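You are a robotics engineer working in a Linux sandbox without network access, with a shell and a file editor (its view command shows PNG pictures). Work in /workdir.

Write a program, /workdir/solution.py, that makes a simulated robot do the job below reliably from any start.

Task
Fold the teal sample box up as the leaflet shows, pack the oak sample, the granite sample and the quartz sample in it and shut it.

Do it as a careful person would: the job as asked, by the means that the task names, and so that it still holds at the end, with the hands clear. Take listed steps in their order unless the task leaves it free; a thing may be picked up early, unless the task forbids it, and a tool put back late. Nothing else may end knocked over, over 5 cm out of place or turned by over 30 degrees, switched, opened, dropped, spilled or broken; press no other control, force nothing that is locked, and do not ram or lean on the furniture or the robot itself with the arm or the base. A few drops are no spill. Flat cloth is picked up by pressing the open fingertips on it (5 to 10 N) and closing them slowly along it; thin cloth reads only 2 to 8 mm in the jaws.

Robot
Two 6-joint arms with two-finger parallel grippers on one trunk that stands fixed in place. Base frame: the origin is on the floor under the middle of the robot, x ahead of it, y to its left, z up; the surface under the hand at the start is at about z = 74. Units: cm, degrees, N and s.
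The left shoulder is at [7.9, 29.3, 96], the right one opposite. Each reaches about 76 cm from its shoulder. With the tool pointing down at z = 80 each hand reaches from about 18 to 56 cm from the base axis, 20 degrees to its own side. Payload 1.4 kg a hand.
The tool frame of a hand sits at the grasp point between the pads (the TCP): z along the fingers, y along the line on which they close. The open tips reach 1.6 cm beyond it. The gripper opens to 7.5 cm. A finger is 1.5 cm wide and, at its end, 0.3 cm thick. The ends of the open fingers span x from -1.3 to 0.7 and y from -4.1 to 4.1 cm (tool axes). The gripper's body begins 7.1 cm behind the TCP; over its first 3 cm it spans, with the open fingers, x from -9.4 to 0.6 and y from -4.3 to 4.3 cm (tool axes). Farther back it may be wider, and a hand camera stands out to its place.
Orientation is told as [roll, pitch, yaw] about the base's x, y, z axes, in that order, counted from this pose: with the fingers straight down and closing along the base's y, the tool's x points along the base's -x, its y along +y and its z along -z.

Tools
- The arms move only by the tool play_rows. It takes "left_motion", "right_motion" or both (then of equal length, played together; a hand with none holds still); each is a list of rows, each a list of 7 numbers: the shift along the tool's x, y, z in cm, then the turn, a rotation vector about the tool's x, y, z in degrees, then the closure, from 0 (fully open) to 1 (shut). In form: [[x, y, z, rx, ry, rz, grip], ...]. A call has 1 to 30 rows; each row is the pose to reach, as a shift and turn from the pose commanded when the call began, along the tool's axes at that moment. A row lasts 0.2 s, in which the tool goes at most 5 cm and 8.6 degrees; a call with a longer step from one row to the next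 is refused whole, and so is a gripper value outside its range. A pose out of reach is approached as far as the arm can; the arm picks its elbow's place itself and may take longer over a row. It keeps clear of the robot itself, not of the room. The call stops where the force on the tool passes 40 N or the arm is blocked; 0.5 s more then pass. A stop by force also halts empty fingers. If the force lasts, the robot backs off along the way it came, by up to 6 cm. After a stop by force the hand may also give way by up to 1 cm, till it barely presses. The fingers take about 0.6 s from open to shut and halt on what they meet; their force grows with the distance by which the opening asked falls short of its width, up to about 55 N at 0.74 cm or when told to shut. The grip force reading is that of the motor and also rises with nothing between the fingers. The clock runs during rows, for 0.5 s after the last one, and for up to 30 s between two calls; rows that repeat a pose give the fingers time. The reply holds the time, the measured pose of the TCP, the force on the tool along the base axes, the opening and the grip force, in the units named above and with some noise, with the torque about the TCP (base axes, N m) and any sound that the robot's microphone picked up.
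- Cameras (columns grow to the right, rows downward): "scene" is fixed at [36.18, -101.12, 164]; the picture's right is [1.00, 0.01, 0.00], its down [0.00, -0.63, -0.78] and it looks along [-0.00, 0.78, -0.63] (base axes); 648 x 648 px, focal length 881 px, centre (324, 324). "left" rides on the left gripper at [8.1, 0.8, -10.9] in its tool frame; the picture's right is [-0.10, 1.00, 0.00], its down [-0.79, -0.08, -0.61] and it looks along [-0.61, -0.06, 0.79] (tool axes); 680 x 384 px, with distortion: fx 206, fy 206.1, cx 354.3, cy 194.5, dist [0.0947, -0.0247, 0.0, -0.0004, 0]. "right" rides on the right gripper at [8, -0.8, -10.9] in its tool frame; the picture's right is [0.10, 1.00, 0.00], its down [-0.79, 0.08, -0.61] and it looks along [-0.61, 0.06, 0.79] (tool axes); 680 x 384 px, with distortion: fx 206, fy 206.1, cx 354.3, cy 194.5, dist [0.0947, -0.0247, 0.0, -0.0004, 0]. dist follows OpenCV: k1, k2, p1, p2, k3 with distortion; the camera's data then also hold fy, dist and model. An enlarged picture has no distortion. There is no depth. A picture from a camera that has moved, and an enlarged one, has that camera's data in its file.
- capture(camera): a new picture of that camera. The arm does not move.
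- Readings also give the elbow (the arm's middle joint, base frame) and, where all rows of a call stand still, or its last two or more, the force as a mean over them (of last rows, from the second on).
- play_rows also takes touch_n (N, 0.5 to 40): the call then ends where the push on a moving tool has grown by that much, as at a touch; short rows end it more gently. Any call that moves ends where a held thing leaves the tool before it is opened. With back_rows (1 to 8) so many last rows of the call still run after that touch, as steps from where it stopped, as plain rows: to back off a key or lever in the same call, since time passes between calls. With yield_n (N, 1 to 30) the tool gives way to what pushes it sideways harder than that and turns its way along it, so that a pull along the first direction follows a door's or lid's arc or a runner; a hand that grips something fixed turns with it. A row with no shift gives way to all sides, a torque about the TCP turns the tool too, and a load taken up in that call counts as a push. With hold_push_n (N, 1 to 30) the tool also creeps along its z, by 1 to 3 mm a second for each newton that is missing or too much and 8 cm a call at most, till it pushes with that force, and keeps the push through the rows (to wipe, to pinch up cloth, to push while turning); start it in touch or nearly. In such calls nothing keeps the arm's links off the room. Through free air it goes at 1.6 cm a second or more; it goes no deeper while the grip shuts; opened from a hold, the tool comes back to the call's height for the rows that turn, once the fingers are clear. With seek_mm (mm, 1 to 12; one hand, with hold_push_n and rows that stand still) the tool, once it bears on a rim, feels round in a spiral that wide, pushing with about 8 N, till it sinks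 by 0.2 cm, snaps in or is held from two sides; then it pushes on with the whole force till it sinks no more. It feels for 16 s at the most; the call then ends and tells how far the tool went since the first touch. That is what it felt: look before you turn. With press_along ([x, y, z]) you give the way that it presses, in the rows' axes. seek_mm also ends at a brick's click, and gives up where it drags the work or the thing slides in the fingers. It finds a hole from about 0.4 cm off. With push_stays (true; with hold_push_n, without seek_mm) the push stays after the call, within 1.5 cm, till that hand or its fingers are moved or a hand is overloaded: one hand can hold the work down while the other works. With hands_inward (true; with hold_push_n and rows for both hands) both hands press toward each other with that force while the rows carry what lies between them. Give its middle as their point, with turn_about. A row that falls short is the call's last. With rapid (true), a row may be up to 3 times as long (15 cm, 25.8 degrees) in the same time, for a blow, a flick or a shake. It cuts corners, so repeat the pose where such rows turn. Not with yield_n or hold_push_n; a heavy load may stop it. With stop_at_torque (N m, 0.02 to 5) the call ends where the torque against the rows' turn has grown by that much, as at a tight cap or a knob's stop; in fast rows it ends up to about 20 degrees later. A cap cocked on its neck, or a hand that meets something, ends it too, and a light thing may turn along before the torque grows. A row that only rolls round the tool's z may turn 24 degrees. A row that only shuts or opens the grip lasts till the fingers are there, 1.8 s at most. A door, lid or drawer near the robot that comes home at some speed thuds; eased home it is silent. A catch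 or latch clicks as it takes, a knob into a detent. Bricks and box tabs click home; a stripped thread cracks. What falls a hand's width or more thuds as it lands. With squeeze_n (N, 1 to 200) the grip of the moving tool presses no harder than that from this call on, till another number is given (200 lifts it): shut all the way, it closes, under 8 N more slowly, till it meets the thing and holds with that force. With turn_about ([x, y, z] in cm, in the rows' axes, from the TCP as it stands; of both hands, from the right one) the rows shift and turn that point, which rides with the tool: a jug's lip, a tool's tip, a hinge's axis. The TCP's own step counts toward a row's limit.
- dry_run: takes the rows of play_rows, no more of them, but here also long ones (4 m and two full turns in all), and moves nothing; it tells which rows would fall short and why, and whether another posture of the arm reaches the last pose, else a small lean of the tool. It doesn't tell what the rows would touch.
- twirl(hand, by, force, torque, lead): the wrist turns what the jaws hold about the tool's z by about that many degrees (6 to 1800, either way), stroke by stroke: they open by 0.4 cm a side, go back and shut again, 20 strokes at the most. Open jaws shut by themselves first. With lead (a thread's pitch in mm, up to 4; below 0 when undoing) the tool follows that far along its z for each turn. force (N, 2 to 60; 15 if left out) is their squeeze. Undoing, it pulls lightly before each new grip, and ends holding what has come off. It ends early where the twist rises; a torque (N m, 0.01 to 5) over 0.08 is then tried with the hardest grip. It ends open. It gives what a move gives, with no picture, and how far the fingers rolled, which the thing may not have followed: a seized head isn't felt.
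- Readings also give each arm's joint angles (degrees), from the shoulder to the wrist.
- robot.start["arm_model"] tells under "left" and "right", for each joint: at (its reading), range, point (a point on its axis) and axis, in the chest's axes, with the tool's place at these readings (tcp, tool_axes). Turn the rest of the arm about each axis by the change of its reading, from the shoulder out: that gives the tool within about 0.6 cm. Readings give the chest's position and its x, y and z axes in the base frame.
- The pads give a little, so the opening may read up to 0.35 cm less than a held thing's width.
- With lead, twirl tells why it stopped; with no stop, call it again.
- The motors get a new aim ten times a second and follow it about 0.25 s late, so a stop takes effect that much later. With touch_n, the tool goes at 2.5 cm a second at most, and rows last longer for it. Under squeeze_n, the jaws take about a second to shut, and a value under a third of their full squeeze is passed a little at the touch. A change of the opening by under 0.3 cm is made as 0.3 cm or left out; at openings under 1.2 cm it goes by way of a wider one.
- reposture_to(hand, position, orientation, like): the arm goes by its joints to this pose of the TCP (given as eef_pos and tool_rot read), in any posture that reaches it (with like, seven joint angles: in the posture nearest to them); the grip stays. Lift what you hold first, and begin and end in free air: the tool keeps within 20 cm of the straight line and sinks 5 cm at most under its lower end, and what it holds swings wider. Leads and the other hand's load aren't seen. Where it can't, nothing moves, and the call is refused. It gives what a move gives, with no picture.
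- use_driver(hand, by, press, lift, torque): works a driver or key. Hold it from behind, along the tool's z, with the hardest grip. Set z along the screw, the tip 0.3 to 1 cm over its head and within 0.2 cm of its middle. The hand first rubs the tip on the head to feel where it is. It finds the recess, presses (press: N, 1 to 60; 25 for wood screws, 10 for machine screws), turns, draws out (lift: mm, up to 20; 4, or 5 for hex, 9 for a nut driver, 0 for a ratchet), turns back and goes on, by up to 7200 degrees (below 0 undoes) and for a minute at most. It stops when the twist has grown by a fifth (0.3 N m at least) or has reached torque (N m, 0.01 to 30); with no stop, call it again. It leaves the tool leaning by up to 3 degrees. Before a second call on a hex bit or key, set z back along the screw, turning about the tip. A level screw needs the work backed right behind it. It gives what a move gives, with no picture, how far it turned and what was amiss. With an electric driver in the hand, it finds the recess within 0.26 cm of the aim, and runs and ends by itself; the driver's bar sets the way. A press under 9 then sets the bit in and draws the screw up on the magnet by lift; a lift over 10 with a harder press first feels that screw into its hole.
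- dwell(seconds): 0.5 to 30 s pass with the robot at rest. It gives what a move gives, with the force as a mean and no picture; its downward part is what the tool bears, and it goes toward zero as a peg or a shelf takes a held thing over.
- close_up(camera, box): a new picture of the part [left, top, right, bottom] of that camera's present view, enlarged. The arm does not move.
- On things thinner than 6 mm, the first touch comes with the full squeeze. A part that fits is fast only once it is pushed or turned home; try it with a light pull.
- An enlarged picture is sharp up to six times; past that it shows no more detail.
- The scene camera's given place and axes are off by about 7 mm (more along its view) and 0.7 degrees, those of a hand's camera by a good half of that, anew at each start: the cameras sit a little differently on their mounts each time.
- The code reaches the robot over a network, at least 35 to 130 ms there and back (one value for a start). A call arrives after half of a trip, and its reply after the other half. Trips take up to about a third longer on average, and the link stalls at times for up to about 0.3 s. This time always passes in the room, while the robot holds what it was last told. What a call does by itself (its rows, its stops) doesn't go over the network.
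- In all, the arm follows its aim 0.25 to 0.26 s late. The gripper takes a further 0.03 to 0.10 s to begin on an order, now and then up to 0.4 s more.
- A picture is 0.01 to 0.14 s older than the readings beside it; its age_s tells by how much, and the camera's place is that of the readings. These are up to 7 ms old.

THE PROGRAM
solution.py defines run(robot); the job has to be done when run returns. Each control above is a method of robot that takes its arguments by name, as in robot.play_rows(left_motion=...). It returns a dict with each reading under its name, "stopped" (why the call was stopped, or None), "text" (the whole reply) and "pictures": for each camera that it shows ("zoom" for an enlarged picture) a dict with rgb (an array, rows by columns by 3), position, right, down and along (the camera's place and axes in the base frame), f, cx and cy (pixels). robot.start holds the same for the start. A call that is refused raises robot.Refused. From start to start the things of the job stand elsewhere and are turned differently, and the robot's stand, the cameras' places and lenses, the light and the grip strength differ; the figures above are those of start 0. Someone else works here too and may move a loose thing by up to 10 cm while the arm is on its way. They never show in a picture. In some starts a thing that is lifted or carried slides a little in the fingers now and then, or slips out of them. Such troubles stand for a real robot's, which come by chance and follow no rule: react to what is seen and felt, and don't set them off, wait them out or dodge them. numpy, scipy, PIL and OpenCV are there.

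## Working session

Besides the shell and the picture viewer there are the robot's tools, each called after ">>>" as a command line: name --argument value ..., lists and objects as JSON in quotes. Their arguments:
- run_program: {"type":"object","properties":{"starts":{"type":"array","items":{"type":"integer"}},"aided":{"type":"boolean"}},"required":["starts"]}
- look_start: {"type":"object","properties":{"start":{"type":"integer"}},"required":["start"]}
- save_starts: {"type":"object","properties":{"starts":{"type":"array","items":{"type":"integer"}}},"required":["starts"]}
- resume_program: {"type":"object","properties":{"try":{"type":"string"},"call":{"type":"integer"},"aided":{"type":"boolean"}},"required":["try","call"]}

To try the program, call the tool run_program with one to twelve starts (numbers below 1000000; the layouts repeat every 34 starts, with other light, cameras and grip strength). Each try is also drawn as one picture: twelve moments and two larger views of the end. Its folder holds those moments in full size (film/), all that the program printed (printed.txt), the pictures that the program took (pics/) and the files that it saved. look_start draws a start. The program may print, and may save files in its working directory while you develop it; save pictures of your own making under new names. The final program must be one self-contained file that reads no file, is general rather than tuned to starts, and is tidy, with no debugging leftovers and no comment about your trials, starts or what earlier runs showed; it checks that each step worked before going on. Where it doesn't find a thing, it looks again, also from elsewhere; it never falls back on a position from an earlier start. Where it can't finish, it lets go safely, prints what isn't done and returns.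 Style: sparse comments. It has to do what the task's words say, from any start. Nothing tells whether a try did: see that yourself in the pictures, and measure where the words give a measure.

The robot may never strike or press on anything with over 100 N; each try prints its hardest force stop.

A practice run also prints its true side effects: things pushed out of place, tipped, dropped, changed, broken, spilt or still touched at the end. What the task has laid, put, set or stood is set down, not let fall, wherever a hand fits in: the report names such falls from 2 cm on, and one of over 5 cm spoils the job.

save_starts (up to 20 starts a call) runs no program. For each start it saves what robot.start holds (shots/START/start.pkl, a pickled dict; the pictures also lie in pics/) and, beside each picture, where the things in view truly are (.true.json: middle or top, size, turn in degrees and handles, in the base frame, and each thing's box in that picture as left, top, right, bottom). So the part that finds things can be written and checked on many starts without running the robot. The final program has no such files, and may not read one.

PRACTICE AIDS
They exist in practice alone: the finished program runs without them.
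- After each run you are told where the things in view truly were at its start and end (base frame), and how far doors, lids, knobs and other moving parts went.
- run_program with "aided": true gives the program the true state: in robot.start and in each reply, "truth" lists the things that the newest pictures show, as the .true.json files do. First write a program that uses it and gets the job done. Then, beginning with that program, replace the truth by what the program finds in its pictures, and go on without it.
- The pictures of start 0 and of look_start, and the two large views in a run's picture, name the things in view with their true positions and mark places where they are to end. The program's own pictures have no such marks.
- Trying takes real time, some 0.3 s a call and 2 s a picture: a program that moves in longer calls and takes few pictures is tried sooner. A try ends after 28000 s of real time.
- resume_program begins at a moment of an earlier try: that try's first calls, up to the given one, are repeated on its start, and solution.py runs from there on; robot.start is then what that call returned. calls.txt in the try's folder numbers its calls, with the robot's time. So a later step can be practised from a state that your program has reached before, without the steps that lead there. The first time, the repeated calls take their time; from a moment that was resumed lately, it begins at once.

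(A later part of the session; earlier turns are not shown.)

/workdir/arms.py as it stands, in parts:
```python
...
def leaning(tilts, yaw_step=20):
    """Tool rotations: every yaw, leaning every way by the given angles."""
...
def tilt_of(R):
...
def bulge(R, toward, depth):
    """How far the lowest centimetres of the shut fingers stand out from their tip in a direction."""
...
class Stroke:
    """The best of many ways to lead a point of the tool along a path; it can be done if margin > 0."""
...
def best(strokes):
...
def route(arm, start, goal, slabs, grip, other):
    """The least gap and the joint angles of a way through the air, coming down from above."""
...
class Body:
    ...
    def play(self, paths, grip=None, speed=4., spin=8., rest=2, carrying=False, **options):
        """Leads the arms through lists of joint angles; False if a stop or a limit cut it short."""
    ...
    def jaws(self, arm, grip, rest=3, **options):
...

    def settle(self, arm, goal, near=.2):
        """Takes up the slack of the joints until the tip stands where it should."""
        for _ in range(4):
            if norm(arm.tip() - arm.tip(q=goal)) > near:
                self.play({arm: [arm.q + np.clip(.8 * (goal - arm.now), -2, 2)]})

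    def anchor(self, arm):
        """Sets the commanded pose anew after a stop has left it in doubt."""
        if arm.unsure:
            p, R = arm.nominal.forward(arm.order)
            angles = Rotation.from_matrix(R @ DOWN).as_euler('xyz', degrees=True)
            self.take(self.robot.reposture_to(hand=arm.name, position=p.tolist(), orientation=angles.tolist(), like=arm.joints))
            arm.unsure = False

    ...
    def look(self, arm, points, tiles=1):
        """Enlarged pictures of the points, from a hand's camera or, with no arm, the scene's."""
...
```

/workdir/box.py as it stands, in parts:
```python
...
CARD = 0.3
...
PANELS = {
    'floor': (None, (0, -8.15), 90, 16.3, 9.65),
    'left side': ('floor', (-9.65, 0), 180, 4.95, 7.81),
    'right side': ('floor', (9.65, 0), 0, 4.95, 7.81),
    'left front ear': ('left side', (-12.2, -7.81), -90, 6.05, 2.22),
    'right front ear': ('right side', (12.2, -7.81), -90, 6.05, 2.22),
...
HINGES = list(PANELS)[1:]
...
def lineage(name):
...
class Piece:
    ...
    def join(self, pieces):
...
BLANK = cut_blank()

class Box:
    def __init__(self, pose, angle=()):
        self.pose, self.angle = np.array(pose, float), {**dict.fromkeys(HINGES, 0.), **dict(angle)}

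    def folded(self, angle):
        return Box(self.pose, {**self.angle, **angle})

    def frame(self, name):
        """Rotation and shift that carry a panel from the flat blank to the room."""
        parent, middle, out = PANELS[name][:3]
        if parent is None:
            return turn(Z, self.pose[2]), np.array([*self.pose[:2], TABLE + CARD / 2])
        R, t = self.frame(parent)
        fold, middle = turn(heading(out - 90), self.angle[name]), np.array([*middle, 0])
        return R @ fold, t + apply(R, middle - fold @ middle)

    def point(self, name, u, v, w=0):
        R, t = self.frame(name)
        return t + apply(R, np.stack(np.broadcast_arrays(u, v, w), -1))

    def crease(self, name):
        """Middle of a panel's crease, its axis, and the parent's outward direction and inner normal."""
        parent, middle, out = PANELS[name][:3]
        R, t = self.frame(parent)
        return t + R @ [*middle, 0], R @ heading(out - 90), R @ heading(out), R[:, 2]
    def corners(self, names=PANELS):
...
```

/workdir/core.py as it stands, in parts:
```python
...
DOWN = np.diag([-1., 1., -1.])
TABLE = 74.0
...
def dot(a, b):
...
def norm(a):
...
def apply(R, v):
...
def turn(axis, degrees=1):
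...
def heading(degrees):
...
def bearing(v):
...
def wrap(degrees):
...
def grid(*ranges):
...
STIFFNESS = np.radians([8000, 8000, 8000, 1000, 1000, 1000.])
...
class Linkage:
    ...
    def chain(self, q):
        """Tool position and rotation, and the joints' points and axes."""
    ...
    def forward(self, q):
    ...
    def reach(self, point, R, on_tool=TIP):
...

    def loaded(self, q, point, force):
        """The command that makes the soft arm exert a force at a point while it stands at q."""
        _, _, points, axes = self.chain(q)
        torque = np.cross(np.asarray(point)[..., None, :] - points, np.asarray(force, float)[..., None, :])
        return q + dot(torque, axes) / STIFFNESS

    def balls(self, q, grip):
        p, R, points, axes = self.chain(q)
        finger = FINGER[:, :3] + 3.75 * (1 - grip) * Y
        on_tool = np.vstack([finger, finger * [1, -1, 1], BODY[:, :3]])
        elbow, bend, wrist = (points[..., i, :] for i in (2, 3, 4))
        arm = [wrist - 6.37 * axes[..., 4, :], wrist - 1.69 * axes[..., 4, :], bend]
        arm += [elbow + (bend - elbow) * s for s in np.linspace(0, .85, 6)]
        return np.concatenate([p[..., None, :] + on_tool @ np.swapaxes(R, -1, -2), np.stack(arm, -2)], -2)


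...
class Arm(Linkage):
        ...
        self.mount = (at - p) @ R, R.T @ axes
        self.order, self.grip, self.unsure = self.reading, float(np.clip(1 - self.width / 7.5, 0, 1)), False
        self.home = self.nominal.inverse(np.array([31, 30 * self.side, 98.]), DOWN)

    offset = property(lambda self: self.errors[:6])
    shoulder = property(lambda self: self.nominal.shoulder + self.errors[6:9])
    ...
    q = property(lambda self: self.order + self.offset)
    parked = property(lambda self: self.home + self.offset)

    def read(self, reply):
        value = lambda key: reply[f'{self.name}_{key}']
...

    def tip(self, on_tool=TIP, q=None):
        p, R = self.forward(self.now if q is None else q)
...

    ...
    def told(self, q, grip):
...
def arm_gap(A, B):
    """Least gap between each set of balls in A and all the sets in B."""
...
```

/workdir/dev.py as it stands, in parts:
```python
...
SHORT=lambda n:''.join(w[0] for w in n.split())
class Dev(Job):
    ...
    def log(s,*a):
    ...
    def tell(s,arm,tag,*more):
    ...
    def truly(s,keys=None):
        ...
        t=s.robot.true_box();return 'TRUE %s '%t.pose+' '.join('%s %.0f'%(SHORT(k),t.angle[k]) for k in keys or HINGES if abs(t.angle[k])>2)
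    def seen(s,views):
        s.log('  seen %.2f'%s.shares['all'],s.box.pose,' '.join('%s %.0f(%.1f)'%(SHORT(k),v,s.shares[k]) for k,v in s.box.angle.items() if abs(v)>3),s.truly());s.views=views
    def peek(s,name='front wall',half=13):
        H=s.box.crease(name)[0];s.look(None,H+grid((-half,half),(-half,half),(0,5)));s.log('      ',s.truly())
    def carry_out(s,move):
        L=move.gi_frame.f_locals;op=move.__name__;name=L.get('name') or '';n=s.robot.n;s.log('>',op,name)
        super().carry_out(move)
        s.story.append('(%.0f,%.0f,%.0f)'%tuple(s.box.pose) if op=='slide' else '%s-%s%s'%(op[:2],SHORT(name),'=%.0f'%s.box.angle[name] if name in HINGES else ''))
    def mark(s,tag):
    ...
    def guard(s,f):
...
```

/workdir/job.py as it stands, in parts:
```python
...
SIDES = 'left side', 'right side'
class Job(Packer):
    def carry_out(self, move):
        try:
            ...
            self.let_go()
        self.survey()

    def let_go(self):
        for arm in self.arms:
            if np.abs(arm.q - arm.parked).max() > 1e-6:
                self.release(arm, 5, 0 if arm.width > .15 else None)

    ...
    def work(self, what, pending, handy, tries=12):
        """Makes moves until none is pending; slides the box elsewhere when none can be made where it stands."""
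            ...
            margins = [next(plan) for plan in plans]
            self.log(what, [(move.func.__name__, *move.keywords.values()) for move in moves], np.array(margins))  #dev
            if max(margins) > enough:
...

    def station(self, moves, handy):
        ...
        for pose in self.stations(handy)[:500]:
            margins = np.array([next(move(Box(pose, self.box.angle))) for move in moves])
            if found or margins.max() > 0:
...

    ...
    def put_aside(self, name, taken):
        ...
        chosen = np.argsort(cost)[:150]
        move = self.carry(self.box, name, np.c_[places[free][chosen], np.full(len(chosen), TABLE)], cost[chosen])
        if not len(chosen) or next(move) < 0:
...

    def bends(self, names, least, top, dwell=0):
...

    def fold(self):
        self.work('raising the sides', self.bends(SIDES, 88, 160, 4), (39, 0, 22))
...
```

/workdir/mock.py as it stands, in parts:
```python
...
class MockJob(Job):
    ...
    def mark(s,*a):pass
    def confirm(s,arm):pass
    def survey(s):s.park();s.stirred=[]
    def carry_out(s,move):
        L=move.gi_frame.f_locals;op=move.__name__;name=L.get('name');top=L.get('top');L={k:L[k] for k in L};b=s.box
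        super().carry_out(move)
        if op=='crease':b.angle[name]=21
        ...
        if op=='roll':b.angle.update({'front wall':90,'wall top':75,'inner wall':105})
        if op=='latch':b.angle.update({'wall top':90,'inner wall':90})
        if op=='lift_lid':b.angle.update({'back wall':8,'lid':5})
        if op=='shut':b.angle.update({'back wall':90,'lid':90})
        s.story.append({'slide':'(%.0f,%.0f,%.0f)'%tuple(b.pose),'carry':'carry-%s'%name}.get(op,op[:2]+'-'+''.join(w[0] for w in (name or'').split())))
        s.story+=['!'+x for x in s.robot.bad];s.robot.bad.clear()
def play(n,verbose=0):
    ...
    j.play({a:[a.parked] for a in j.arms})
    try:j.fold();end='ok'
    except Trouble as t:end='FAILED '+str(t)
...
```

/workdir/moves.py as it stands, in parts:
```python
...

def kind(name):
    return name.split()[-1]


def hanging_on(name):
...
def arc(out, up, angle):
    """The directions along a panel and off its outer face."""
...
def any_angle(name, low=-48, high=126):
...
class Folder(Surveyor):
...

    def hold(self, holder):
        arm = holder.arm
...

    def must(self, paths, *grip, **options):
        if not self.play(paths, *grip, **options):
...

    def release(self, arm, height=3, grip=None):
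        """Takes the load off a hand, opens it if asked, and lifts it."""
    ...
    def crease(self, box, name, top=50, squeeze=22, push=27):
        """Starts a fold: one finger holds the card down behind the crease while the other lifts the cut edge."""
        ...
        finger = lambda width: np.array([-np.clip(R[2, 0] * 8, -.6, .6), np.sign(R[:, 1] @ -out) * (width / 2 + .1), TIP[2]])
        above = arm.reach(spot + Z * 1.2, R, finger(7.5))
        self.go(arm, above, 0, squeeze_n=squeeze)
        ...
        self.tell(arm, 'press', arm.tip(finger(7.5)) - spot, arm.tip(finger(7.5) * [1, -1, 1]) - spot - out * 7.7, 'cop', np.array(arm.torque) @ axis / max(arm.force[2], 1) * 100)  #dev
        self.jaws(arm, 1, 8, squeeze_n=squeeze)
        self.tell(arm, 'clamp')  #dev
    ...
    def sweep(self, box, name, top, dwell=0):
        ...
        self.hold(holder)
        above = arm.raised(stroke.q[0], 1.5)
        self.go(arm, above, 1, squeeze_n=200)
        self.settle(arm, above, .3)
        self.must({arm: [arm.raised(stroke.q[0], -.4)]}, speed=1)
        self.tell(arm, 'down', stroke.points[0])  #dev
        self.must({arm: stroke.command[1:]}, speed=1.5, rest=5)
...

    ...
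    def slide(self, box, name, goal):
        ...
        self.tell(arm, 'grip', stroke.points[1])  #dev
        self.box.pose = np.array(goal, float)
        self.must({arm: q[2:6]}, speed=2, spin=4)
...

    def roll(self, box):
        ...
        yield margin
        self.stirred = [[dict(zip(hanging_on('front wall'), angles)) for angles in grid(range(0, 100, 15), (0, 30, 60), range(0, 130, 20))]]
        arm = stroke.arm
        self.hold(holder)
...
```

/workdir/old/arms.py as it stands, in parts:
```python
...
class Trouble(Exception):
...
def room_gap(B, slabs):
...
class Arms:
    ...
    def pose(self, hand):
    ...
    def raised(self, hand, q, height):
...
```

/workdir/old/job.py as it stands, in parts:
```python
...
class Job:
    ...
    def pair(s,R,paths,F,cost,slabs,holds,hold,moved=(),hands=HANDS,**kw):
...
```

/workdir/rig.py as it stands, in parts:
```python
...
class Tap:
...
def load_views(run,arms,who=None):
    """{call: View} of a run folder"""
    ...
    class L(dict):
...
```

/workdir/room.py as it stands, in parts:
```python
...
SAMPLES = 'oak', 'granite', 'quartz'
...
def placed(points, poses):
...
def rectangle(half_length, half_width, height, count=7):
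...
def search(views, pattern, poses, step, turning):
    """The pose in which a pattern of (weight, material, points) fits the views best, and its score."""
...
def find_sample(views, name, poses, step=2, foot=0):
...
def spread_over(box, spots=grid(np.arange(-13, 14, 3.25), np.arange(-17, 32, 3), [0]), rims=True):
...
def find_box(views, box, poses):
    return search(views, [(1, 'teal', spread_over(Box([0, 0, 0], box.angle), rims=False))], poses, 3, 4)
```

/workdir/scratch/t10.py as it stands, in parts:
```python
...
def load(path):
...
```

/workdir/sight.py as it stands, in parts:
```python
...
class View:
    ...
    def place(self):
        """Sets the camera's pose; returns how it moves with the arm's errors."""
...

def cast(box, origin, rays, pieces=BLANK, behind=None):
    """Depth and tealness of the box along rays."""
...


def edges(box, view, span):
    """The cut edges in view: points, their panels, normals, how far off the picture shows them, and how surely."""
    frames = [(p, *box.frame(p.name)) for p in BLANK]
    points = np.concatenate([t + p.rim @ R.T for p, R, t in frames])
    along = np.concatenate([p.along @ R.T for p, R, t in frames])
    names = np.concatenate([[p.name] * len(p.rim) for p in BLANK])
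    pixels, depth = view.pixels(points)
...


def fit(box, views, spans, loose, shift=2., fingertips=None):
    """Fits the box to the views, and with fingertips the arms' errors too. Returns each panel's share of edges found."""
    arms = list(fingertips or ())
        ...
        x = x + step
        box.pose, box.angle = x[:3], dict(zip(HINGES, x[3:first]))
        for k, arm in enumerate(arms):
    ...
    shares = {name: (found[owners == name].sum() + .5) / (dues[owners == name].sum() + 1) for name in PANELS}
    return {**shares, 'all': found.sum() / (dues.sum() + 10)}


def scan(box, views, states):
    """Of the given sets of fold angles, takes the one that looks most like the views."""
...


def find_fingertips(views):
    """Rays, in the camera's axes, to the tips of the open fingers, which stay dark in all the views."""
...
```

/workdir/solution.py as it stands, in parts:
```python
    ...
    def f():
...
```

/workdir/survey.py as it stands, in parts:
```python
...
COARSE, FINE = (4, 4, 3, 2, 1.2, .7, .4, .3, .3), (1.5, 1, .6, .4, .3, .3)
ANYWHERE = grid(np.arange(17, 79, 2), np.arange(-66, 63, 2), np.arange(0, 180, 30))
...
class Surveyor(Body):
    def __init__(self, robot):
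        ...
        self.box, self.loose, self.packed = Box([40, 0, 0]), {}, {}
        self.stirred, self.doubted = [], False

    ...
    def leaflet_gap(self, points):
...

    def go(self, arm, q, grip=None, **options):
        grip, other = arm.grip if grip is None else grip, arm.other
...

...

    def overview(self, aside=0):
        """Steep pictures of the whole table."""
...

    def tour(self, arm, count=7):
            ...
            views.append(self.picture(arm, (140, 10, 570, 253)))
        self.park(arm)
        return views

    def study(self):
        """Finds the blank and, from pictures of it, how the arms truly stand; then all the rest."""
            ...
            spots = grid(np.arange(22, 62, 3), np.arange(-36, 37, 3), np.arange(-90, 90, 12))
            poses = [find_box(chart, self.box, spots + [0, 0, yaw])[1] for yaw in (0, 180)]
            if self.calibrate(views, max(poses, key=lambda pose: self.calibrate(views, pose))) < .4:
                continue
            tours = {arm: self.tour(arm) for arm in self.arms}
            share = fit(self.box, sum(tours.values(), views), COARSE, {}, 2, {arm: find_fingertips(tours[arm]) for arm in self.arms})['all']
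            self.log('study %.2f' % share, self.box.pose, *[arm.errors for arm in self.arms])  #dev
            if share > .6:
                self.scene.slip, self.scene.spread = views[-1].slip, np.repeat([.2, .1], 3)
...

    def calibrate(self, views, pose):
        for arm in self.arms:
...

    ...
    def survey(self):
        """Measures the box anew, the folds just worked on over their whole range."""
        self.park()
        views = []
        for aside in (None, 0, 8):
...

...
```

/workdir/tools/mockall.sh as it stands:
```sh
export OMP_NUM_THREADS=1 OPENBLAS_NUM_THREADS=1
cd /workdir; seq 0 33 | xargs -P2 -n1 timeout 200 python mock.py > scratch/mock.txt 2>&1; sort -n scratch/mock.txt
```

```bash
cd /workdir; python - <<'E'
def sub(path,old,new,count=1):
    s=open(path).read();assert old in s,(path,old);open(path,'w').write(s.replace(old,new,count))
def between(path,a,b,new):
    s=open(path).read();i=s.index(a);j=s.index(b,i) if b else len(s);open(path,'w').write(s[:i]+new+s[j:])
open('tools/ed.py','w').write('''def sub(path,old,new,count=1):
    s=open(path).read();assert old in s,(path,old);open(path,'w').write(s.replace(old,new,count))
def between(path,a,b,new):
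    s=open(path).read();i=s.index(a);j=s.index(b,i) if b else len(s);open(path,'w').write(s[:i]+new+s[j:])
''')
between('core.py','    def loaded(','    def balls(','''    def give(self, q, point, force, torque=0):
        """How far the soft joints yield while the hand exerts a force at a point."""
        _, _, points, axes = self.chain(q)
        moment = np.cross(np.asarray(point)[..., None, :] - points, np.asarray(force, float)[..., None, :])
        return dot(moment + torque, axes) / STIFFNESS

    def loaded(self, q, point, force):
        """The command that exerts the force at q, or as much of it as will not count as a blocked arm."""
        give = self.give(q, point, force)
        (p, R), (ahead, turned) = self.forward(q), self.forward(q + give)
        spin = np.degrees(np.arccos(np.clip(((R * turned).sum((-1, -2)) - 1) / 2, -1, 1)))
        return q + give / np.maximum(np.maximum(norm(ahead - p) / 15.5, spin / 28), 1)[..., None]

''')
sub('core.py',"    parked = property(lambda self: self.home + self.offset)\n","""    parked = property(lambda self: self.home + self.offset)
    aside = property(lambda self: self.parked + [40 * self.side, 0, 0, 0, 0, 0])
""")
sub('core.py',"    def tip(self, on","""    def at(self, q):
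        return np.allclose(self.q, q)

    def tip(self, on""")
sub('sight.py','def edges(box, view, span):','def edges(box, view, span, pieces=BLANK):')
sub('sight.py',"for p in BLANK]\n    points = np","for p in pieces]\n    points = np")
sub('sight.py',"names = np.concatenate([[p.name] * len(p.rim) for p in BLANK])","names = np.concatenate([[p.name] * len(p.rim) for p in pieces])")
between('sight.py','def cast(','def edges(','''def cast(box, origin, rays):
    """Depth and tealness of the box along rays."""
    shape, rays = rays.shape[:-1], rays.reshape(-1, 3).astype(np.float32)
    depth, teal = np.full(len(rays), 1e3), np.zeros(len(rays))
    for p in BLANK:
        R, t = box.frame(p.name)
        normals = (p.normals @ R.T).astype(np.float32)
        speed = normals @ rays.T + 1e-12
        when = (p.offsets - normals @ (origin - t)).astype(np.float32)[:, None] / speed
        enter = np.where(speed < 0, when, 0)
        first = enter.max(0)
        hit = np.flatnonzero((first > 0) & (first < np.where(speed > 0, when, 1e3).min(0)) & (first < depth))
        depth[hit], teal[hit] = first[hit], p.colours[enter[:, hit].argmax(0)]
    return depth.reshape(shape), teal.reshape(shape)


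''')
between('sight.py','def scan(','def find_fingertips(','''def scan(box, views, states, span=.7):
    """The box with that set of fold angles, of those given, whose edges show best in the views."""
    moving = [p for p in BLANK if set(lineage(p.name)) & set(states[0])]

    def shown(trial):
        found = [edges(trial, view, span, moving)[3:] for view in views]
        return sum(weight @ np.exp(-(2.5 * offset / span) ** 2) - .25 * due.sum() for offset, weight, due in found)
    return max([box] + [box.folded(state) for state in states], key=shown)


''')
between('box.py','class Box:','    def point(','''class Box:
    def __init__(self, pose, angle=()):
        self.pose, self.angle = np.array(pose, float), {**dict.fromkeys(HINGES, 0.), **dict(angle)}
        self.frames = {'floor': (turn(Z, self.pose[2]), np.array([*self.pose[:2], TABLE + CARD / 2]))}

    def folded(self, angle):
        return Box(self.pose, {**self.angle, **angle})

    def frame(self, name):
        """Rotation and shift that carry a panel from the flat blank to the room."""
        if name not in self.frames:
            parent, middle, out = PANELS[name][:3]
            (R, t), fold, middle = self.frame(parent), turn(heading(out - 90), self.angle[name]), np.array([*middle, 0])
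            self.frames[name] = R @ fold, t + apply(R, middle - fold @ middle)
        return self.frames[name]

''')
sub('sight.py',"Returns each panel's share of edges found.","Returns it and each panel's share of edges found.")
sub('sight.py',"box.pose, box.angle = x[:3], dict(zip(HINGES, x[3:first]))","box = Box(x[:3], zip(HINGES, x[3:first]))")
sub('sight.py',"return {**shares, 'all'","return box, {**shares, 'all'")
E
cat > scratch/t11.py <<'E'
import sys;sys.path.insert(0,'/workdir')
from dev import *
run='runs/063_start25'
n,start,state,truth=pickle.load(open(run+'/study.pkl','rb'))
arms=state['arms'];sc=state['scene']
calls=[int(l.split()[0]) for l in open(run+'/calls.txt') if 'close_up' in l]
for first,b,names in ((128,Box([43.5,-6,175.5],{'right side':21,'left side':21}),['right side','right front ear','right back ear']),(158,Box([43.5,-6,175.5],{'right side':95,'left side':21,'right front ear':-44,'right back ear':-44}),['left side','left front ear','left back ear']),(80,Box([43.9,-6,175.5]),['right side','left side'])):
    who={first:'left',first+1:'left',first+2:'right',first+3:'right'}
    V=load_views(run,arms,[(c,who.get(c),7.5) for c in calls])
    vs=[V[c] for c in range(first,first+5)];vs[-1].given=(sc.at,sc.R);vs[-1].spread=sc.spread;vs[-1].place()
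    t=time.time();b,sh=fit(b,vs,COARSE,{},3)
    for name in names:b=scan(b,vs,any_angle(name))
    t1=time.time();b,sh=fit(b,vs,FINE,{n:6 for n in HINGES})
    print('%.1f %.1f %.2f'%(t1-t,time.time()-t1,sh['all']),b.pose,' '.join('%s %.0f(%.1f)'%(SHORT(k),v,sh[k]) for k,v in b.angle.items() if abs(v)>3))
E
python scratch/t11.py
```

```text
1.5 0.2 0.80 [ 43.5  -6.2 175.3] ls 21(0.7) rs 95(1.0) rfe -45(0.9) rbe -44(0.8)
1.3 0.2 0.89 [ 43.2  -6.1 175.4] ls 90(1.0) rs 91(1.0) lfe -28(0.8) rfe -45(0.9) lbe -25(0.8) rbe -43(0.9)
1.2 0.2 0.66 [ 44.   -6.3 176.2] rs 23(0.2)
```

```bash
cd /workdir; python - <<'E'
import sys;sys.path.insert(0,'tools')
from ed import *
sub('box.py',"    def frame(self, name):","""    def moved(self, pose):
        return Box(pose, self.angle)

    def frame(self, name):""")
sub('room.py',"    return search(views, [(1, 'teal', spread_over(Box([0, 0, 0], box.angle), rims=False))], poses, 3, 4)",
"    return box.moved(search(views, [(1, 'teal', spread_over(box.moved([0, 0, 0]), rims=False))], poses, 3, 4)[1])")
sub('arms.py',"    def anchor(self, arm):",'''    def bear(self, arm, point, force, rounds=2):
        """Corrects the command until the hand is felt to exert the force at the point."""
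        for _ in range(rounds):
            felt = arm.give(arm.now, arm.tip(0 * Z), -arm.force, -100 * arm.torque)
            self.play({arm: [arm.q + np.clip(arm.loaded(arm.now, point, force) - arm.now - felt, -4, 4)]})

    def anchor(self, arm):''')
between('survey.py','    def go(self','    def overview(','''    def way(self, arm, q, grip):
        other = arm.other
        return route(arm, arm.q, q, self.slabs(), grip, other.told(np.array([other.q, other.now]), other.grip))

    def go(self, arm, q, grip=None, **options):
        grip, other = arm.grip if grip is None else grip, arm.other
        if other.at(other.parked) and arm_gap(arm.balls(q, grip), other.balls(other.q, 0)) < 10:
            self.play({other: [other.aside]}, rest=0)
        gap, way = self.way(arm, q, grip)
        if gap < .3: self.log('route gap %.1f' % gap)  #dev
        if not self.play({arm: way}, grip, **options):
            raise Trouble('the way was blocked')

    def park(self):
        for arm in sorted(self.arms, key=lambda arm: (arm.at(arm.aside), -self.way(arm, arm.parked, 0)[0])):
            if not arm.at(arm.parked):
                self.go(arm, arm.parked, 0)
            self.anchor(arm)

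''')
sub('survey.py',"        self.park(arm)\n","        self.park()\n")
sub('survey.py',"""            poses = [find_box(chart, self.box, spots + [0, 0, yaw])[1] for yaw in (0, 180)]
            if self.calibrate(views, max(poses, key=lambda pose: self.calibrate(views, pose))) < .4:""","""            guesses = [find_box(chart, self.box, spots + [0, 0, yaw]) for yaw in (0, 180)]
            if self.calibrate(views, max(guesses, key=lambda guess: self.calibrate(views, guess))) < .4:""")
sub('survey.py',"""            share = fit(self.box, sum(tours.values(), views), COARSE, {}, 2, {arm: find_fingertips(tours[arm]) for arm in self.arms})['all']
            self.log('study %.2f' % share, self.box.pose, *[arm.errors for arm in self.arms])  #dev
            if share > .6:""","""            fingertips = {arm: find_fingertips(tours[arm]) for arm in self.arms}
            self.box, shares = fit(self.box, sum(tours.values(), views), COARSE, {}, 2, fingertips)
            self.log('study %.2f' % shares['all'], self.box.pose, *[arm.errors for arm in self.arms])  #dev
            if shares['all'] > .5:""")
between('survey.py','    def calibrate(',None,'''    def calibrate(self, views, guess):
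        for arm in self.arms:
            arm.errors = np.zeros(15)
        for view in views:
            view.slip = np.zeros(6)
        self.box, shares = fit(guess, views, COARSE, {}, 4, dict.fromkeys(self.arms, ()))
        return shares['all']

    def find_samples(self, names, views=None):
        poses = ANYWHERE[self.leaflet_gap(placed(rectangle(5, 2.3, 1), ANYWHERE)) > -1]
        for aside in (0, 8, -8, 16):
            views = views or self.overview(aside)
            found = {name: find_sample(views, name, poses) for name in names}
            self.log('samples', found, 'leaflet', self.leaflet, 'edge', self.edge)  #dev
            self.loose.update({name: pose for name, (score, pose) in found.items() if score > .9})
            names, views = [name for name in names if found[name][0] <= .9], None
            if not names:
                return
        raise Trouble(f'the {names[0]} sample was not found')

    @property
    def outline(self):
        """Points all over the box, were it at the origin."""
        return spread_over(self.box.moved([0, 0, 0]))

    def survey(self):
        """Measures the box anew, the folds just worked on over their whole range."""
        self.park()
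        views, box = [], self.box
        for aside in (None, 0, 8):
            if aside is not None:
                views = self.overview(aside)
                box = find_box(views, box, self.box.pose + grid(np.arange(-18, 19, 3), np.arange(-18, 19, 3), np.arange(-60, 61, 10)))
            around = np.r_[box.corners(), box.corners() * [1, 1, 0] + (TABLE + 5) * Z]
            views += [view for arm in self.arms for view in self.look(arm, around, 2)] + self.look(None, around)
            box = fit(box, views, COARSE, {}, 3)[0]
            for states in self.stirred:
                box = scan(box, views, states, 2 if len(states[0]) > 1 else .7)
            box, shares = fit(box, views, FINE, dict.fromkeys(HINGES, 6))
            self.seen(box, shares)  #dev
            if shares['all'] > .4:
                self.box, self.stirred = box, []
                return
        raise Trouble('the box was lost from view')

    def confirm(self, arm):
        """A last look before touching the box, in case it was moved."""
        around = self.box.corners()
        seen, shares = fit(self.box, self.look(arm, around) + self.look(None, around), FINE, {})
        self.log('confirm %.2f' % shares['all'], seen.pose - self.box.pose)  #dev
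        self.doubted = not self.doubted and (shares['all'] < .3 or norm((seen.pose - self.box.pose) / [1, 1, 4]) > .7)
        if self.doubted:
            raise Trouble('the box is not where it was')
''')
between('moves.py','    def hold(self','    def must(','''    def land(self, arm, q, grip=1, near=.25, check=False, **options):
        """Brings a hand down on the card or the table without skidding."""
        above = arm.raised(q, 1.5)
        self.go(arm, above, grip, **{'squeeze_n': 200, **options})
        if check:
            self.confirm(arm)
        self.settle(arm, above, 2 * near)
        close = arm.raised(q, .5)
        self.must({arm: [arm.q + close - above]}, speed=1)
        self.settle(arm, close, near)
        self.must({arm: [arm.q + arm.raised(q, -.5) - close]}, speed=1)

    def hold(self, holder):
        self.land(holder.arm, holder.q[0], near=.5, check=True)
        self.must({holder.arm: holder.command}, speed=1.5)
        self.tell(holder.arm, 'hold', holder.points[0])  #dev

''')
between('moves.py',"        above = arm.reach(spot + Z * 1.2","        self.jaws(arm, 1, 8",'''        q = arm.reach(spot, R, finger(7.5))
        self.land(arm, q, 0, .15, True, squeeze_n=squeeze)
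        self.tell(arm, 'landed', arm.tip(finger(7.5)) - spot)  #dev
        self.must({arm: [arm.loaded(q, spot + out * 1.6, -Z * push)]}, speed=1)
        self.tell(arm, 'press', arm.tip(finger(7.5)) - spot, arm.tip(finger(7.5) * [1, -1, 1]) - spot - out * 7.7, 'cop', np.array(arm.torque) @ axis / max(arm.force[2], 1) * 100)  #dev
        self.bear(arm, arm.tip(finger(7.5)) + out * 1.6, -Z * push)
        self.tell(arm, 'bear', arm.tip(finger(7.5)) - spot, arm.tip(finger(7.5) * [1, -1, 1]) - spot - out * 7.7, 'cop', np.array(arm.torque) @ axis / max(arm.force[2], 1) * 100)  #dev
''')
s=open('moves.py').read()
old='''        above = arm.raised(stroke.q[0], 1.5)
        self.go(arm, above, 1, squeeze_n=200)
        self.settle(arm, above, .3)
        self.must({arm: [arm.raised(stroke.q[0], -.4)]}, speed=1)
'''
assert s.count(old)==2
s=s.replace(old,"        self.land(arm, stroke.q[0], near=.35)\n")
s=s.replace("Box([0, 0, 0], box.angle)","box.moved([0, 0, 0])").replace("self.box.pose = np.array(goal, float)","self.box = box.moved(goal)")
s=s.replace("""        self.stirred = [[dict(zip(hanging_on('front wall'), angles)) for angles in grid(range(0, 100, 15), (0, 30, 60), range(0, 130, 20))]]
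""","""        self.stirred = [ROLLED, any_angle('front wall', 0), any_angle('inner wall', 0, 160)]
""")
s=s.replace("\n\n\ndef kind(","""
ROLLED = [dict(zip(('front wall', 'wall top', 'inner wall'), angles)) for angles in
          [*grid(range(0, 100, 15), (0, 25), range(0, 130, 20)), *((90, top, 180 - top) for top in (45, 60, 75, 90))]]


def kind(""",1)
s+='''
    def latch(self, box):
        """Presses the doubled front wall down until its tabs click into the floor."""
        _, axis, out, _ = box.crease('front wall')
        rolls, spots = np.arange(-20, 21, 10.), box.point('floor', np.array([0, -3, 3]), -7.8, 5.2)
        R = np.concatenate([turn(out, rolls) @ turn(Z, bearing(out) + yaw) @ DOWN for yaw in (0, 180)])
        slabs = self.slabs(box, hanging_on('front wall'), ['left front ear', 'right front ear'])
        stroke = best(Stroke(arm, R, [spot], -Z * 30, cost=np.tile(np.abs(rolls), 2) / 20 + norm(spot - spots[0]) / 6, slabs=slabs)
                      for arm in self.arms for spot in spots)
        yield stroke.margin
        self.stirred = [ROLLED]
        arm, q, spot = stroke.arm, stroke.q[0], stroke.points[0]
        self.land(arm, arm.raised(q, .2), near=.12, check=True)
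        for force in (12, 20, 26, 31):
            self.must({arm: [arm.loaded(q, spot, -Z * force)]}, speed=1)
            self.tell(arm, 'latch', spot)  #dev
            self.latched |= 'click' in (self.reply.get('heard') or '')
            if self.latched and force > 20 or arm.tip()[2] < spot[2] - 1.5:
                break
        self.release(arm)
'''
open('moves.py','w').write(s)
sub('survey.py',"self.stirred, self.doubted = [], False","self.stirred, self.doubted, self.latched = [], False, False")
sub('job.py',"if np.abs(arm.q - arm.parked).max() > 1e-6:","if not arm.at(arm.parked) and not arm.at(arm.aside):")
sub('job.py',"Box(pose, self.box.angle)","self.box.moved(pose)")
between('dev.py','    def seen(','    def peek(','''    def seen(s,box,shares):
        s.log('  seen %.2f'%shares['all'],box.pose,' '.join('%s %.0f(%.1f)'%(SHORT(k),v,shares[k]) for k,v in box.angle.items() if abs(v)>3),s.truly())
''')
between('job.py','    def fold(self)',None,'''    def front_wall(self, box):
        if box.angle['front wall'] > 80 and box.angle['wall top'] > 45:
            return [] if self.latched else [partial(self.latch)]
        return [partial(self.roll) if box.angle['inner wall'] > 13 else partial(self.crease, name='inner wall')]

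    def fold(self):
        self.work('raising the sides', self.bends(SIDES, 85, 160, 12), (39, 0, 22))
        self.mark('sides')  #dev
        self.work('turning the front ears in', self.bends(('left front ear', 'right front ear'), 84, 155), (38, 0, 15))
        self.mark('ears')  #dev
        self.work('rolling the front wall', self.front_wall, (39, 2, 10), 7)
        self.mark('wall')  #dev
        self.work('turning the back ears in', self.bends(('left back ear', 'right back ear'), 84, 155), (37, 2, -22))
        self.work('raising the wings', self.bends(('left wing', 'right wing'), 86, 160), (35, -8, -18))
        self.work('raising the flap', self.bends(('flap',), 62, 125), (35, -8, -18))
        self.mark('folded')  #dev
''')
s=open('mock.py').read()
s=s.replace("b=s.box\n        super().carry_out(move)","\n        super().carry_out(move);b=s.box").replace("L={k:L[k] for k in L};\n","\n").replace("        s.story.append({'slide'","        s.box=Box(b.pose,b.angle)\n        s.story.append({'slide'").replace("if op=='latch':","if op=='latch':s.latched=True;").replace("    def confirm(s,arm):pass\n","    def confirm(s,arm):pass\n    def bear(s,*a):pass\n")
open('mock.py','w').write(s)
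E
python mock.py 2 13 25 17
```

```text
2 ok 5s cr-rs sw-rs carry-quartz (39,0,22) cr-ls sw-ls tu-rfe tu-lfe cr-iw ro- la- tu-rbe tu-lbe cr-rw sw-rw (35,-8,-18) cr-lw sw-lw cr-f sw-f
13 ok 5s cr-rs cr-ls sw-rs sw-ls tu-rfe tu-lfe cr-iw ro- la- tu-rbe tu-lbe cr-rw sw-rw (35,-8,-18) cr-lw sw-lw cr-f sw-f
25 ok 4s cr-ls cr-rs sw-rs sw-ls tu-rfe tu-lfe cr-iw ro- la- tu-lbe tu-rbe cr-rw cr-lw sw-lw sw-rw cr-f sw-f
17 ok 5s cr-ls sw-ls carry-oak (33,3,166) cr-rs !right slack 13 trunk -0.5 sw-rs tu-rfe tu-lfe cr-iw ro- la- tu-lbe tu-rbe cr-lw sw-lw (34,8,183) cr-rw !left slack 16 trunk -0.6 sw-rw cr-f sw-f
```

```bash
cd /workdir; cat > packing.py <<'E'
from moves import *

# ---- Packing and shutting

SLOTS = np.array([[0, .3, 90], [-5.5, .3, 90], [5.5, .3, 90]])
LID = [{'back wall': wall, 'lid': lid} for wall, lid in [*grid(range(0, 91, 15), range(0, 91, 15)), (7, 5)]]


def in_room(box, poses):
    return np.c_[box.point('floor', *poses[:, :2].T)[:, :2], poses[:, 2] + box.pose[2]]


def apart(a, b):
    """From one pose of a sample to another: along it, across it, and the turn."""
    return np.abs(np.r_[((b - a) @ turn(Z, a[2]))[:2], wrap(2 * (b - a)[2]) / 2])


class Packer(Folder):
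    def glance(self, arm, name, guess):
        """Where a hand that hovers over a sample sees it."""
        views = self.look(arm, placed(rectangle(9, 7, 1), guess))
        score, pose = find_sample(views, name, guess + grid(np.arange(-4, 5, 2), np.arange(-4, 5, 2), (-30, 0, 30)))
        self.log('glance %.2f' % score, name, pose, apart(guess, pose), self.robot.truth.get(name + ' sample', {}).get('centre'))  #dev
        return pose if score > .7 else None

    def carry(self, box, name, goals, costs=0):
        """Takes a sample by its width and sets it down in the best of the given poses."""
        start = self.loose[name]
        goal, here, there, pitch = grid(range(len(goals)), (0, 180), (0, 180), np.arange(-40, 41, 10)).T
        goals, costs = goals[goal.astype(int)], (costs + np.zeros(len(goals)))[goal.astype(int)]
        ends = np.stack([start + np.outer(here, Z), goals + np.outer(there, Z)], 1)[:, [0, 0, 1, 1]]
        R = turn(Z, ends[..., 2]) @ DOWN @ turn(Y, pitch[:, None])
        points = ends * [1, 1, 0] + np.outer(TABLE + np.array([4.5, .7, 8, .9]), Z)
        slabs = self.slabs(box, spared=[name])
        stroke = best(Stroke(arm, R, points, grip=.27, cost=np.abs(pitch) / 20 + costs, slabs=slabs) for arm in self.arms)
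        yield stroke.margin
        arm, (above, pick, over, put), goal = stroke.arm, stroke.q, goals[stroke.choice]
        wide = room_gap(arm.balls(pick, 0), slabs) > 0
        self.go(arm, above, 0 if wide else .17, squeeze_n=30)
        self.settle(arm, above)
        seen = self.glance(arm, name, start)
        if seen is None or (apart(start, seen) > [1.2, .7, 9]).any():
            self.lost = [name] * (seen is None)
            self.loose[name] = start if seen is None else seen
            raise Trouble(f'the {name} sample is not where it was')
        self.lost = [name]
        self.must({arm: [arm.q + pick - above]}, speed=1.5)
        self.settle(arm, pick, .35)
        self.jaws(arm, 1, 6)
        self.tell(arm, 'grip', stroke.points[1])  #dev
        self.check_grip(arm)
        self.must({arm: [arm.raised(pick, 8)]}, speed=2, carrying=True)
        self.check_grip(arm)
        self.go(arm, over, speed=3, carrying=True)
        self.settle(arm, over, carrying=True)
        low = arm.raised(put, 2.4)
        self.must({arm: [arm.q + low - over]}, speed=1.5, carrying=True)
        self.settle(arm, low, carrying=True)
        self.check_grip(arm)
        self.must({arm: [arm.q + arm.raised(put, -1.3) - low]}, speed=1, carrying=True)
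        self.tell(arm, 'put', stroke.points[3])  #dev
        self.play({arm: [arm.q + arm.raised(put, -.3) - arm.raised(put, -1.3)]}, rest=0)
        self.jaws(arm, .28)
        self.must({arm: [arm.raised(put, 2), over]}, speed=2, rest=0)
        self.jaws(arm, 0)
        seen = self.glance(arm, name, goal)
        if seen is not None:
            self.loose[name], self.lost = seen, []

    def check_grip(self, arm):
        if not 4.1 < arm.width < 4.9:
            raise Trouble('the sample is not held')

    def lift_lid(self, box, top=50):
        """Lifts the lid by a wing, so that it stays far enough off the table for a finger to get under."""
        axis = box.crease('back wall')[1]
        angle = np.r_[0, np.linspace(0, top, 5), top / 2, top / 2]
        swung = box.folded({'back wall': .75 * angle, 'lid': .25 * angle})
        leans = np.tile(np.arange(-30, 11, 10.), 2)
        R = turn(axis, leans[:, None] + angle) @ (turn(Z, box.pose[2] + np.repeat([90, 270], 5)) @ DOWN)[:, None]
        slabs = self.slabs(swung, ['lid'], ['left wing', 'right wing'])
        stroke = best(Stroke(arm, R, swung.point('lid', u, 23.5, np.array([5.3, *[1.6] * 6, 6])), grip=.55, cost=np.abs(leans + 20) / 30, slabs=slabs)
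                      for arm in self.arms for u in (-9.2, 9.2))
        yield stroke.margin
        self.stirred = [LID, any_angle('left wing', 60), any_angle('right wing', 60)]
        arm, q = stroke.arm, stroke.q
        self.go(arm, q[0], .55, squeeze_n=15)
        self.settle(arm, q[0])
        self.confirm(arm)
        self.must({arm: [arm.q + q[1] - q[0]]}, speed=1.5)
        self.jaws(arm, 1, 5)
        self.tell(arm, 'grip', stroke.points[1])  #dev
        self.must({arm: q[2:7]}, speed=2, spin=5)
        self.jaws(arm, .55)
        self.must({arm: q[7:]}, speed=2, rest=0)

    def shut(self, box):
        """One hand swings the lid over and down while the other tucks the flap in behind the front wall."""
        _, axis, out, up = box.crease('back wall')
        wall = np.maximum([0, 0, 30, 50, 70, 85, 90, 90, 90, 90, 90, 90], min(box.angle['back wall'], 90))
        lid = np.maximum([0, 0, 16, 26, 30, 32, 42, 55, 65, 75, 82, 92], min(box.angle['lid'], 55))
        swung, slope = box.folded({'back wall': wall, 'lid': lid}), wall + lid
        tips = np.where((slope < 60)[:, None], swung.point('lid', 0, 28.35) - 2 * Z - .3 * out,
                        swung.point('lid', 0, np.interp(slope, [60, 130], [26, 22]), -.5))
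        tips[0] += 2 * out
        tips[:, 2] = np.maximum(tips[:, 2], TABLE + .6)
        forces = -arc(out, up, slope)[1] * np.r_[0, 0, np.interp(slope[2:], [0, 60, 155, 165, 172, 182], [0, 1.5, 2.5, 4, 6, 14])][:, None]
        R = turn(axis, -np.interp(slope, [0, 90], [30, 20])) @ leaning([0, 15])[:, None]
        cost, slabs = 2 * np.maximum(R[:, 0, :, 0] @ out, 0) + tilt_of(R[:, -1]) / 30, self.slabs(swung, ['lid', 'flap'])
        swings = [Stroke(arm, R, tips + axis * s, forces, cost=cost + abs(s) / 10, slabs=slabs) for arm in self.arms for s in (-4, 0, 4)]

        flap = min(box.angle['flap'], 100)
        tucked = box.folded({'back wall': 90, 'lid': np.array([65, 65, 65, 75, 79, 79]), 'flap': np.array([flap, flap, 112, 108, 104, 104])})
        tips = tucked.point('flap', 0, 28.35 + np.array([2.4, 2.4, 2.4, 2.2, 1.8, 1.8]), -.5)
        tips[0] -= 2.5 * out
        tips[-1] += Z - 3 * out
        R = turn(axis, 30) @ leaning([0, 15])
        R = R[R[:, :, 0] @ out > -.3]
        cost, slabs = bulge(R, out, 3) + tilt_of(R) / 30, self.slabs(tucked, hanging_on('front wall') + ['lid', 'flap'])
        pairs = [(swing, Stroke(swing.arm.other, R, tips + axis * s, np.outer([0, 0, 3, 3, 3, 0], out), cost=cost + abs(s) / 10, slabs=slabs,
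                                avoid=[balls[8:-1] for balls in swing.swept])) for swing in swings if swing.margin > -.5 for s in (-4, 0, 4)]
        if not pairs:
            yield -1
        swing, tuck = max(pairs, key=lambda pair: pair[0].score + pair[1].score)
        yield min(swing.margin, tuck.margin)
        self.stirred = [LID, any_angle('flap', 0)]
        arm, helper = swing.arm, tuck.arm
        self.go(arm, swing.q[0], 1, squeeze_n=200)
        self.settle(arm, swing.q[0], .4)
        self.confirm(arm)
        self.must({arm: swing.command[1:9]}, speed=2)
        self.tell(arm, 'swung', swing.points[8]); self.peek()  #dev
        self.box = box.folded({'back wall': 90, 'lid': 60})
        self.go(helper, tuck.q[0], 1, squeeze_n=200)
        self.settle(helper, tuck.q[0])
        self.must({helper: tuck.command[1:3]}, speed=1)
        self.tell(helper, 'tuck', tuck.points[2]); self.peek()  #dev
        for i in (0, 1):
            self.must({arm: [swing.command[9 + i]], helper: [tuck.command[3 + i]]}, speed=.6)
            self.tell(arm, 'lower', swing.points[9 + i]); self.tell(helper, 'tuck', tuck.points[3 + i]); self.peek()  #dev
        self.must({helper: [tuck.q[-1]]}, speed=1.5, rest=0)
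        self.go(helper, helper.parked, 0)
        self.must({arm: swing.command[-1:]}, speed=1)
        self.tell(arm, 'pressed', swing.points[-1]); self.peek()  #dev
        self.release(arm, 6)
E
python - <<'E'
import sys;sys.path.insert(0,'tools')
from ed import *
sub('arms.py',"def settle(self, arm, goal, near=.2):","def settle(self, arm, goal, near=.2, **options):")
sub('arms.py',"-2, 2)]})","-2, 2)]}, **options)")
sub('survey.py',"self.stirred, self.doubted, self.latched = [], False, False","self.stirred, self.lost, self.doubted, self.latched = [], [], False, False")
sub('job.py',"        self.survey()\n","""        self.survey()
        if self.lost:
            self.find_samples(self.lost)
            self.lost = []
""")
sub('job.py',"np.c_[places[free][chosen], np.full(len(chosen), TABLE)]","places[free][chosen]")
s=open('job.py').read()
s+='''
    def packing(self, box):
        slots = in_room(box, SLOTS)
        for name, pose in list(self.loose.items()):
            for i, slot in enumerate(slots):
                if (apart(slot, pose) < [2, .9, 10]).all():
                    self.packed[name] = i
                    del self.loose[name]
        free = [i for i in range(len(slots)) if i not in self.packed.values()]
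        goals = slots[[0] if 0 in free else free]
        return [partial(self.carry, name=name, goals=goals) for name in SAMPLES if name in self.loose][:1]

    def closing(self, box):
        slope = box.angle['back wall'] + box.angle['lid']
        if slope > 174:
            return []
        return [partial(self.shut if box.point('lid', 0, 28.35)[2] > TABLE + 2.5 else self.lift_lid)]

    def finish(self):
        self.fold()
        self.find_samples(SAMPLES)
        self.work('packing the samples', self.packing, (38, -2, -5))
        self.mark('packed')  #dev
        self.work('shutting the lid', self.closing, (38, -2, -5), 7)
'''
open('job.py','w').write(s)
s=open('mock.py').read()
s=s.replace("j.fold()","j.finish()").replace("    def bear(s,*a):pass\n","    def bear(s,*a):pass\n    def check_grip(s,a):pass\n    def glance(s,a,n,g):return g\n    def find_samples(s,n):pass\n")
open('mock.py','w').write(s)
s=open('dev.py').read()
s=s.replace("move.keywords","move.keywords")
open('dev.py','w').write(s)
sub('job.py',"[(move.func.__name__, *move.keywords.values()) for move in moves]","[(move.func.__name__, move.keywords.get('name')) for move in moves]")
E
sh tools/mockall.sh | sed -E 's/ (cr|sw|tu)-[a-z]+//g'
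```

```text
0 ok 6s ro- la- carry-oak (35,-8,-10) carry-oak carry-granite carry-quartz li- sh-
1 ok 5s ro- la- carry-oak carry-granite carry-quartz li- sh-
2 ok 7s carry-quartz (39,0,22) ro- la- (35,-8,-18) carry-oak carry-granite carry-quartz li- sh-
3 ok 6s (38,0,165) ro- la- (35,8,206) carry-oak carry-granite carry-quartz li- sh-
4 ok 6s (39,2,10) ro- la- (35,-8,-18) carry-oak carry-granite carry-quartz li- sh-
5 ok 7s ro- la- (35,-8,-18) carry-oak carry-granite carry-quartz li- sh-
6 ok 6s (39,-2,170) ro- la- route gap -0.6  (35,8,198) carry-oak carry-granite carry-quartz li- sh-
7 ok 6s (39,0,22) ro- la- (35,-8,-26) carry-oak carry-granite carry-quartz li- sh-
8 ok 6s ro- la- (35,-8,-18) carry-oak carry-granite carry-quartz li- sh-
9 ok 7s ro- la- route gap 0.2  (35,-8,-18) carry-oak carry-granite carry-quartz li- sh-
10 FAILED no place was found to work on the box 6s (39,0,158) ro- la- (35,8,206)
11 ok 7s carry-granite (39,0,-202) ro- la- carry-quartz (35,8,-162) carry-oak carry-granite carry-quartz li- sh-
12 ok 7s (39,2,10) ro- la- (35,-8,-18) carry-oak carry-granite carry-quartz li- sh-
13 ok 6s ro- la- (35,-8,-18) carry-oak carry-granite carry-quartz li- sh-
14 ok 5s carry-oak (39,2,10) ro- la- route gap -1.0  carry-oak carry-granite carry-quartz li- sh-
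15 ok 7s (39,0,22) ro- la- (35,-8,-18) carry-oak carry-granite carry-quartz li- sh-
16 ok 6s ro- la- (35,-8,-10) carry-oak carry-granite carry-quartz li- sh-
17 ok 6s carry-oak (33,3,166) !right slack 13 trunk -0.5 ro- la- (34,8,183) !left slack 16 trunk -0.6 carry-oak carry-granite carry-quartz li- sh-
18 FAILED no place was found to work on the box 6s carry-granite (39,0,22) ro- la- (35,-8,-26)
19 ok 6s carry-granite carry-quartz (39,0,158) ro- la- (35,8,198) carry-oak carry-granite carry-quartz li- sh-
20 FAILED no place was found to work on the box 6s ro- la- carry-oak (37,2,-22) (35,-8,-33) carry-oak carry-granite
21 ok 7s ro- la- (35,-8,-18) carry-oak carry-granite carry-quartz li- sh-
22 ok 6s ro- la- (35,-8,-18) carry-oak carry-granite carry-quartz li- sh-
23 ok 6s (39,0,22) (40,0,37) ro- la- (35,-8,-26) carry-oak carry-granite carry-quartz li- sh-
24 ok 6s ro- la- (35,8,-162) carry-oak carry-granite carry-quartz li- sh-
25 ok 5s ro- la- carry-oak carry-granite carry-quartz li- sh-
26 ok 7s route gap 0.2  ro- la- carry-oak carry-granite carry-quartz li- sh-
27 ok 6s carry-oak (39,0,22) ro- la- (35,-8,-26) carry-oak carry-granite carry-quartz li- sh-
28 ok 6s carry-granite carry-quartz (39,0,158) ro- la- (35,8,198) carry-oak carry-granite carry-quartz li- sh-
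29 ok 7s ro- la- (37,2,-22) carry-oak carry-granite carry-quartz li- sh-
30 FAILED no place was found to work on the box 6s carry-granite (39,0,22) ro- la- (35,-8,-26) carry-oak carry-granite
31 ok 8s ro- la- (34,-8,-10) carry-oak carry-granite carry-quartz li- sh-
32 ok 7s (39,0,158) ro- la- (35,8,198) carry-oak carry-granite carry-quartz li- sh-
33 ok 7s carry-oak (39,2,10) ro- la- route gap -1.0  carry-oak carry-granite carry-quartz li- sh-
```

```bash
cd /workdir; cat > solution.py <<'E'
import sys;sys.path.insert(0,'/workdir')
from dev import *
def run(robot):
    j=Dev(robot)
    def f():
        j.study();j.mark('study');j.finish()
    j.guard(f)
E
```

```text
(no output)
```

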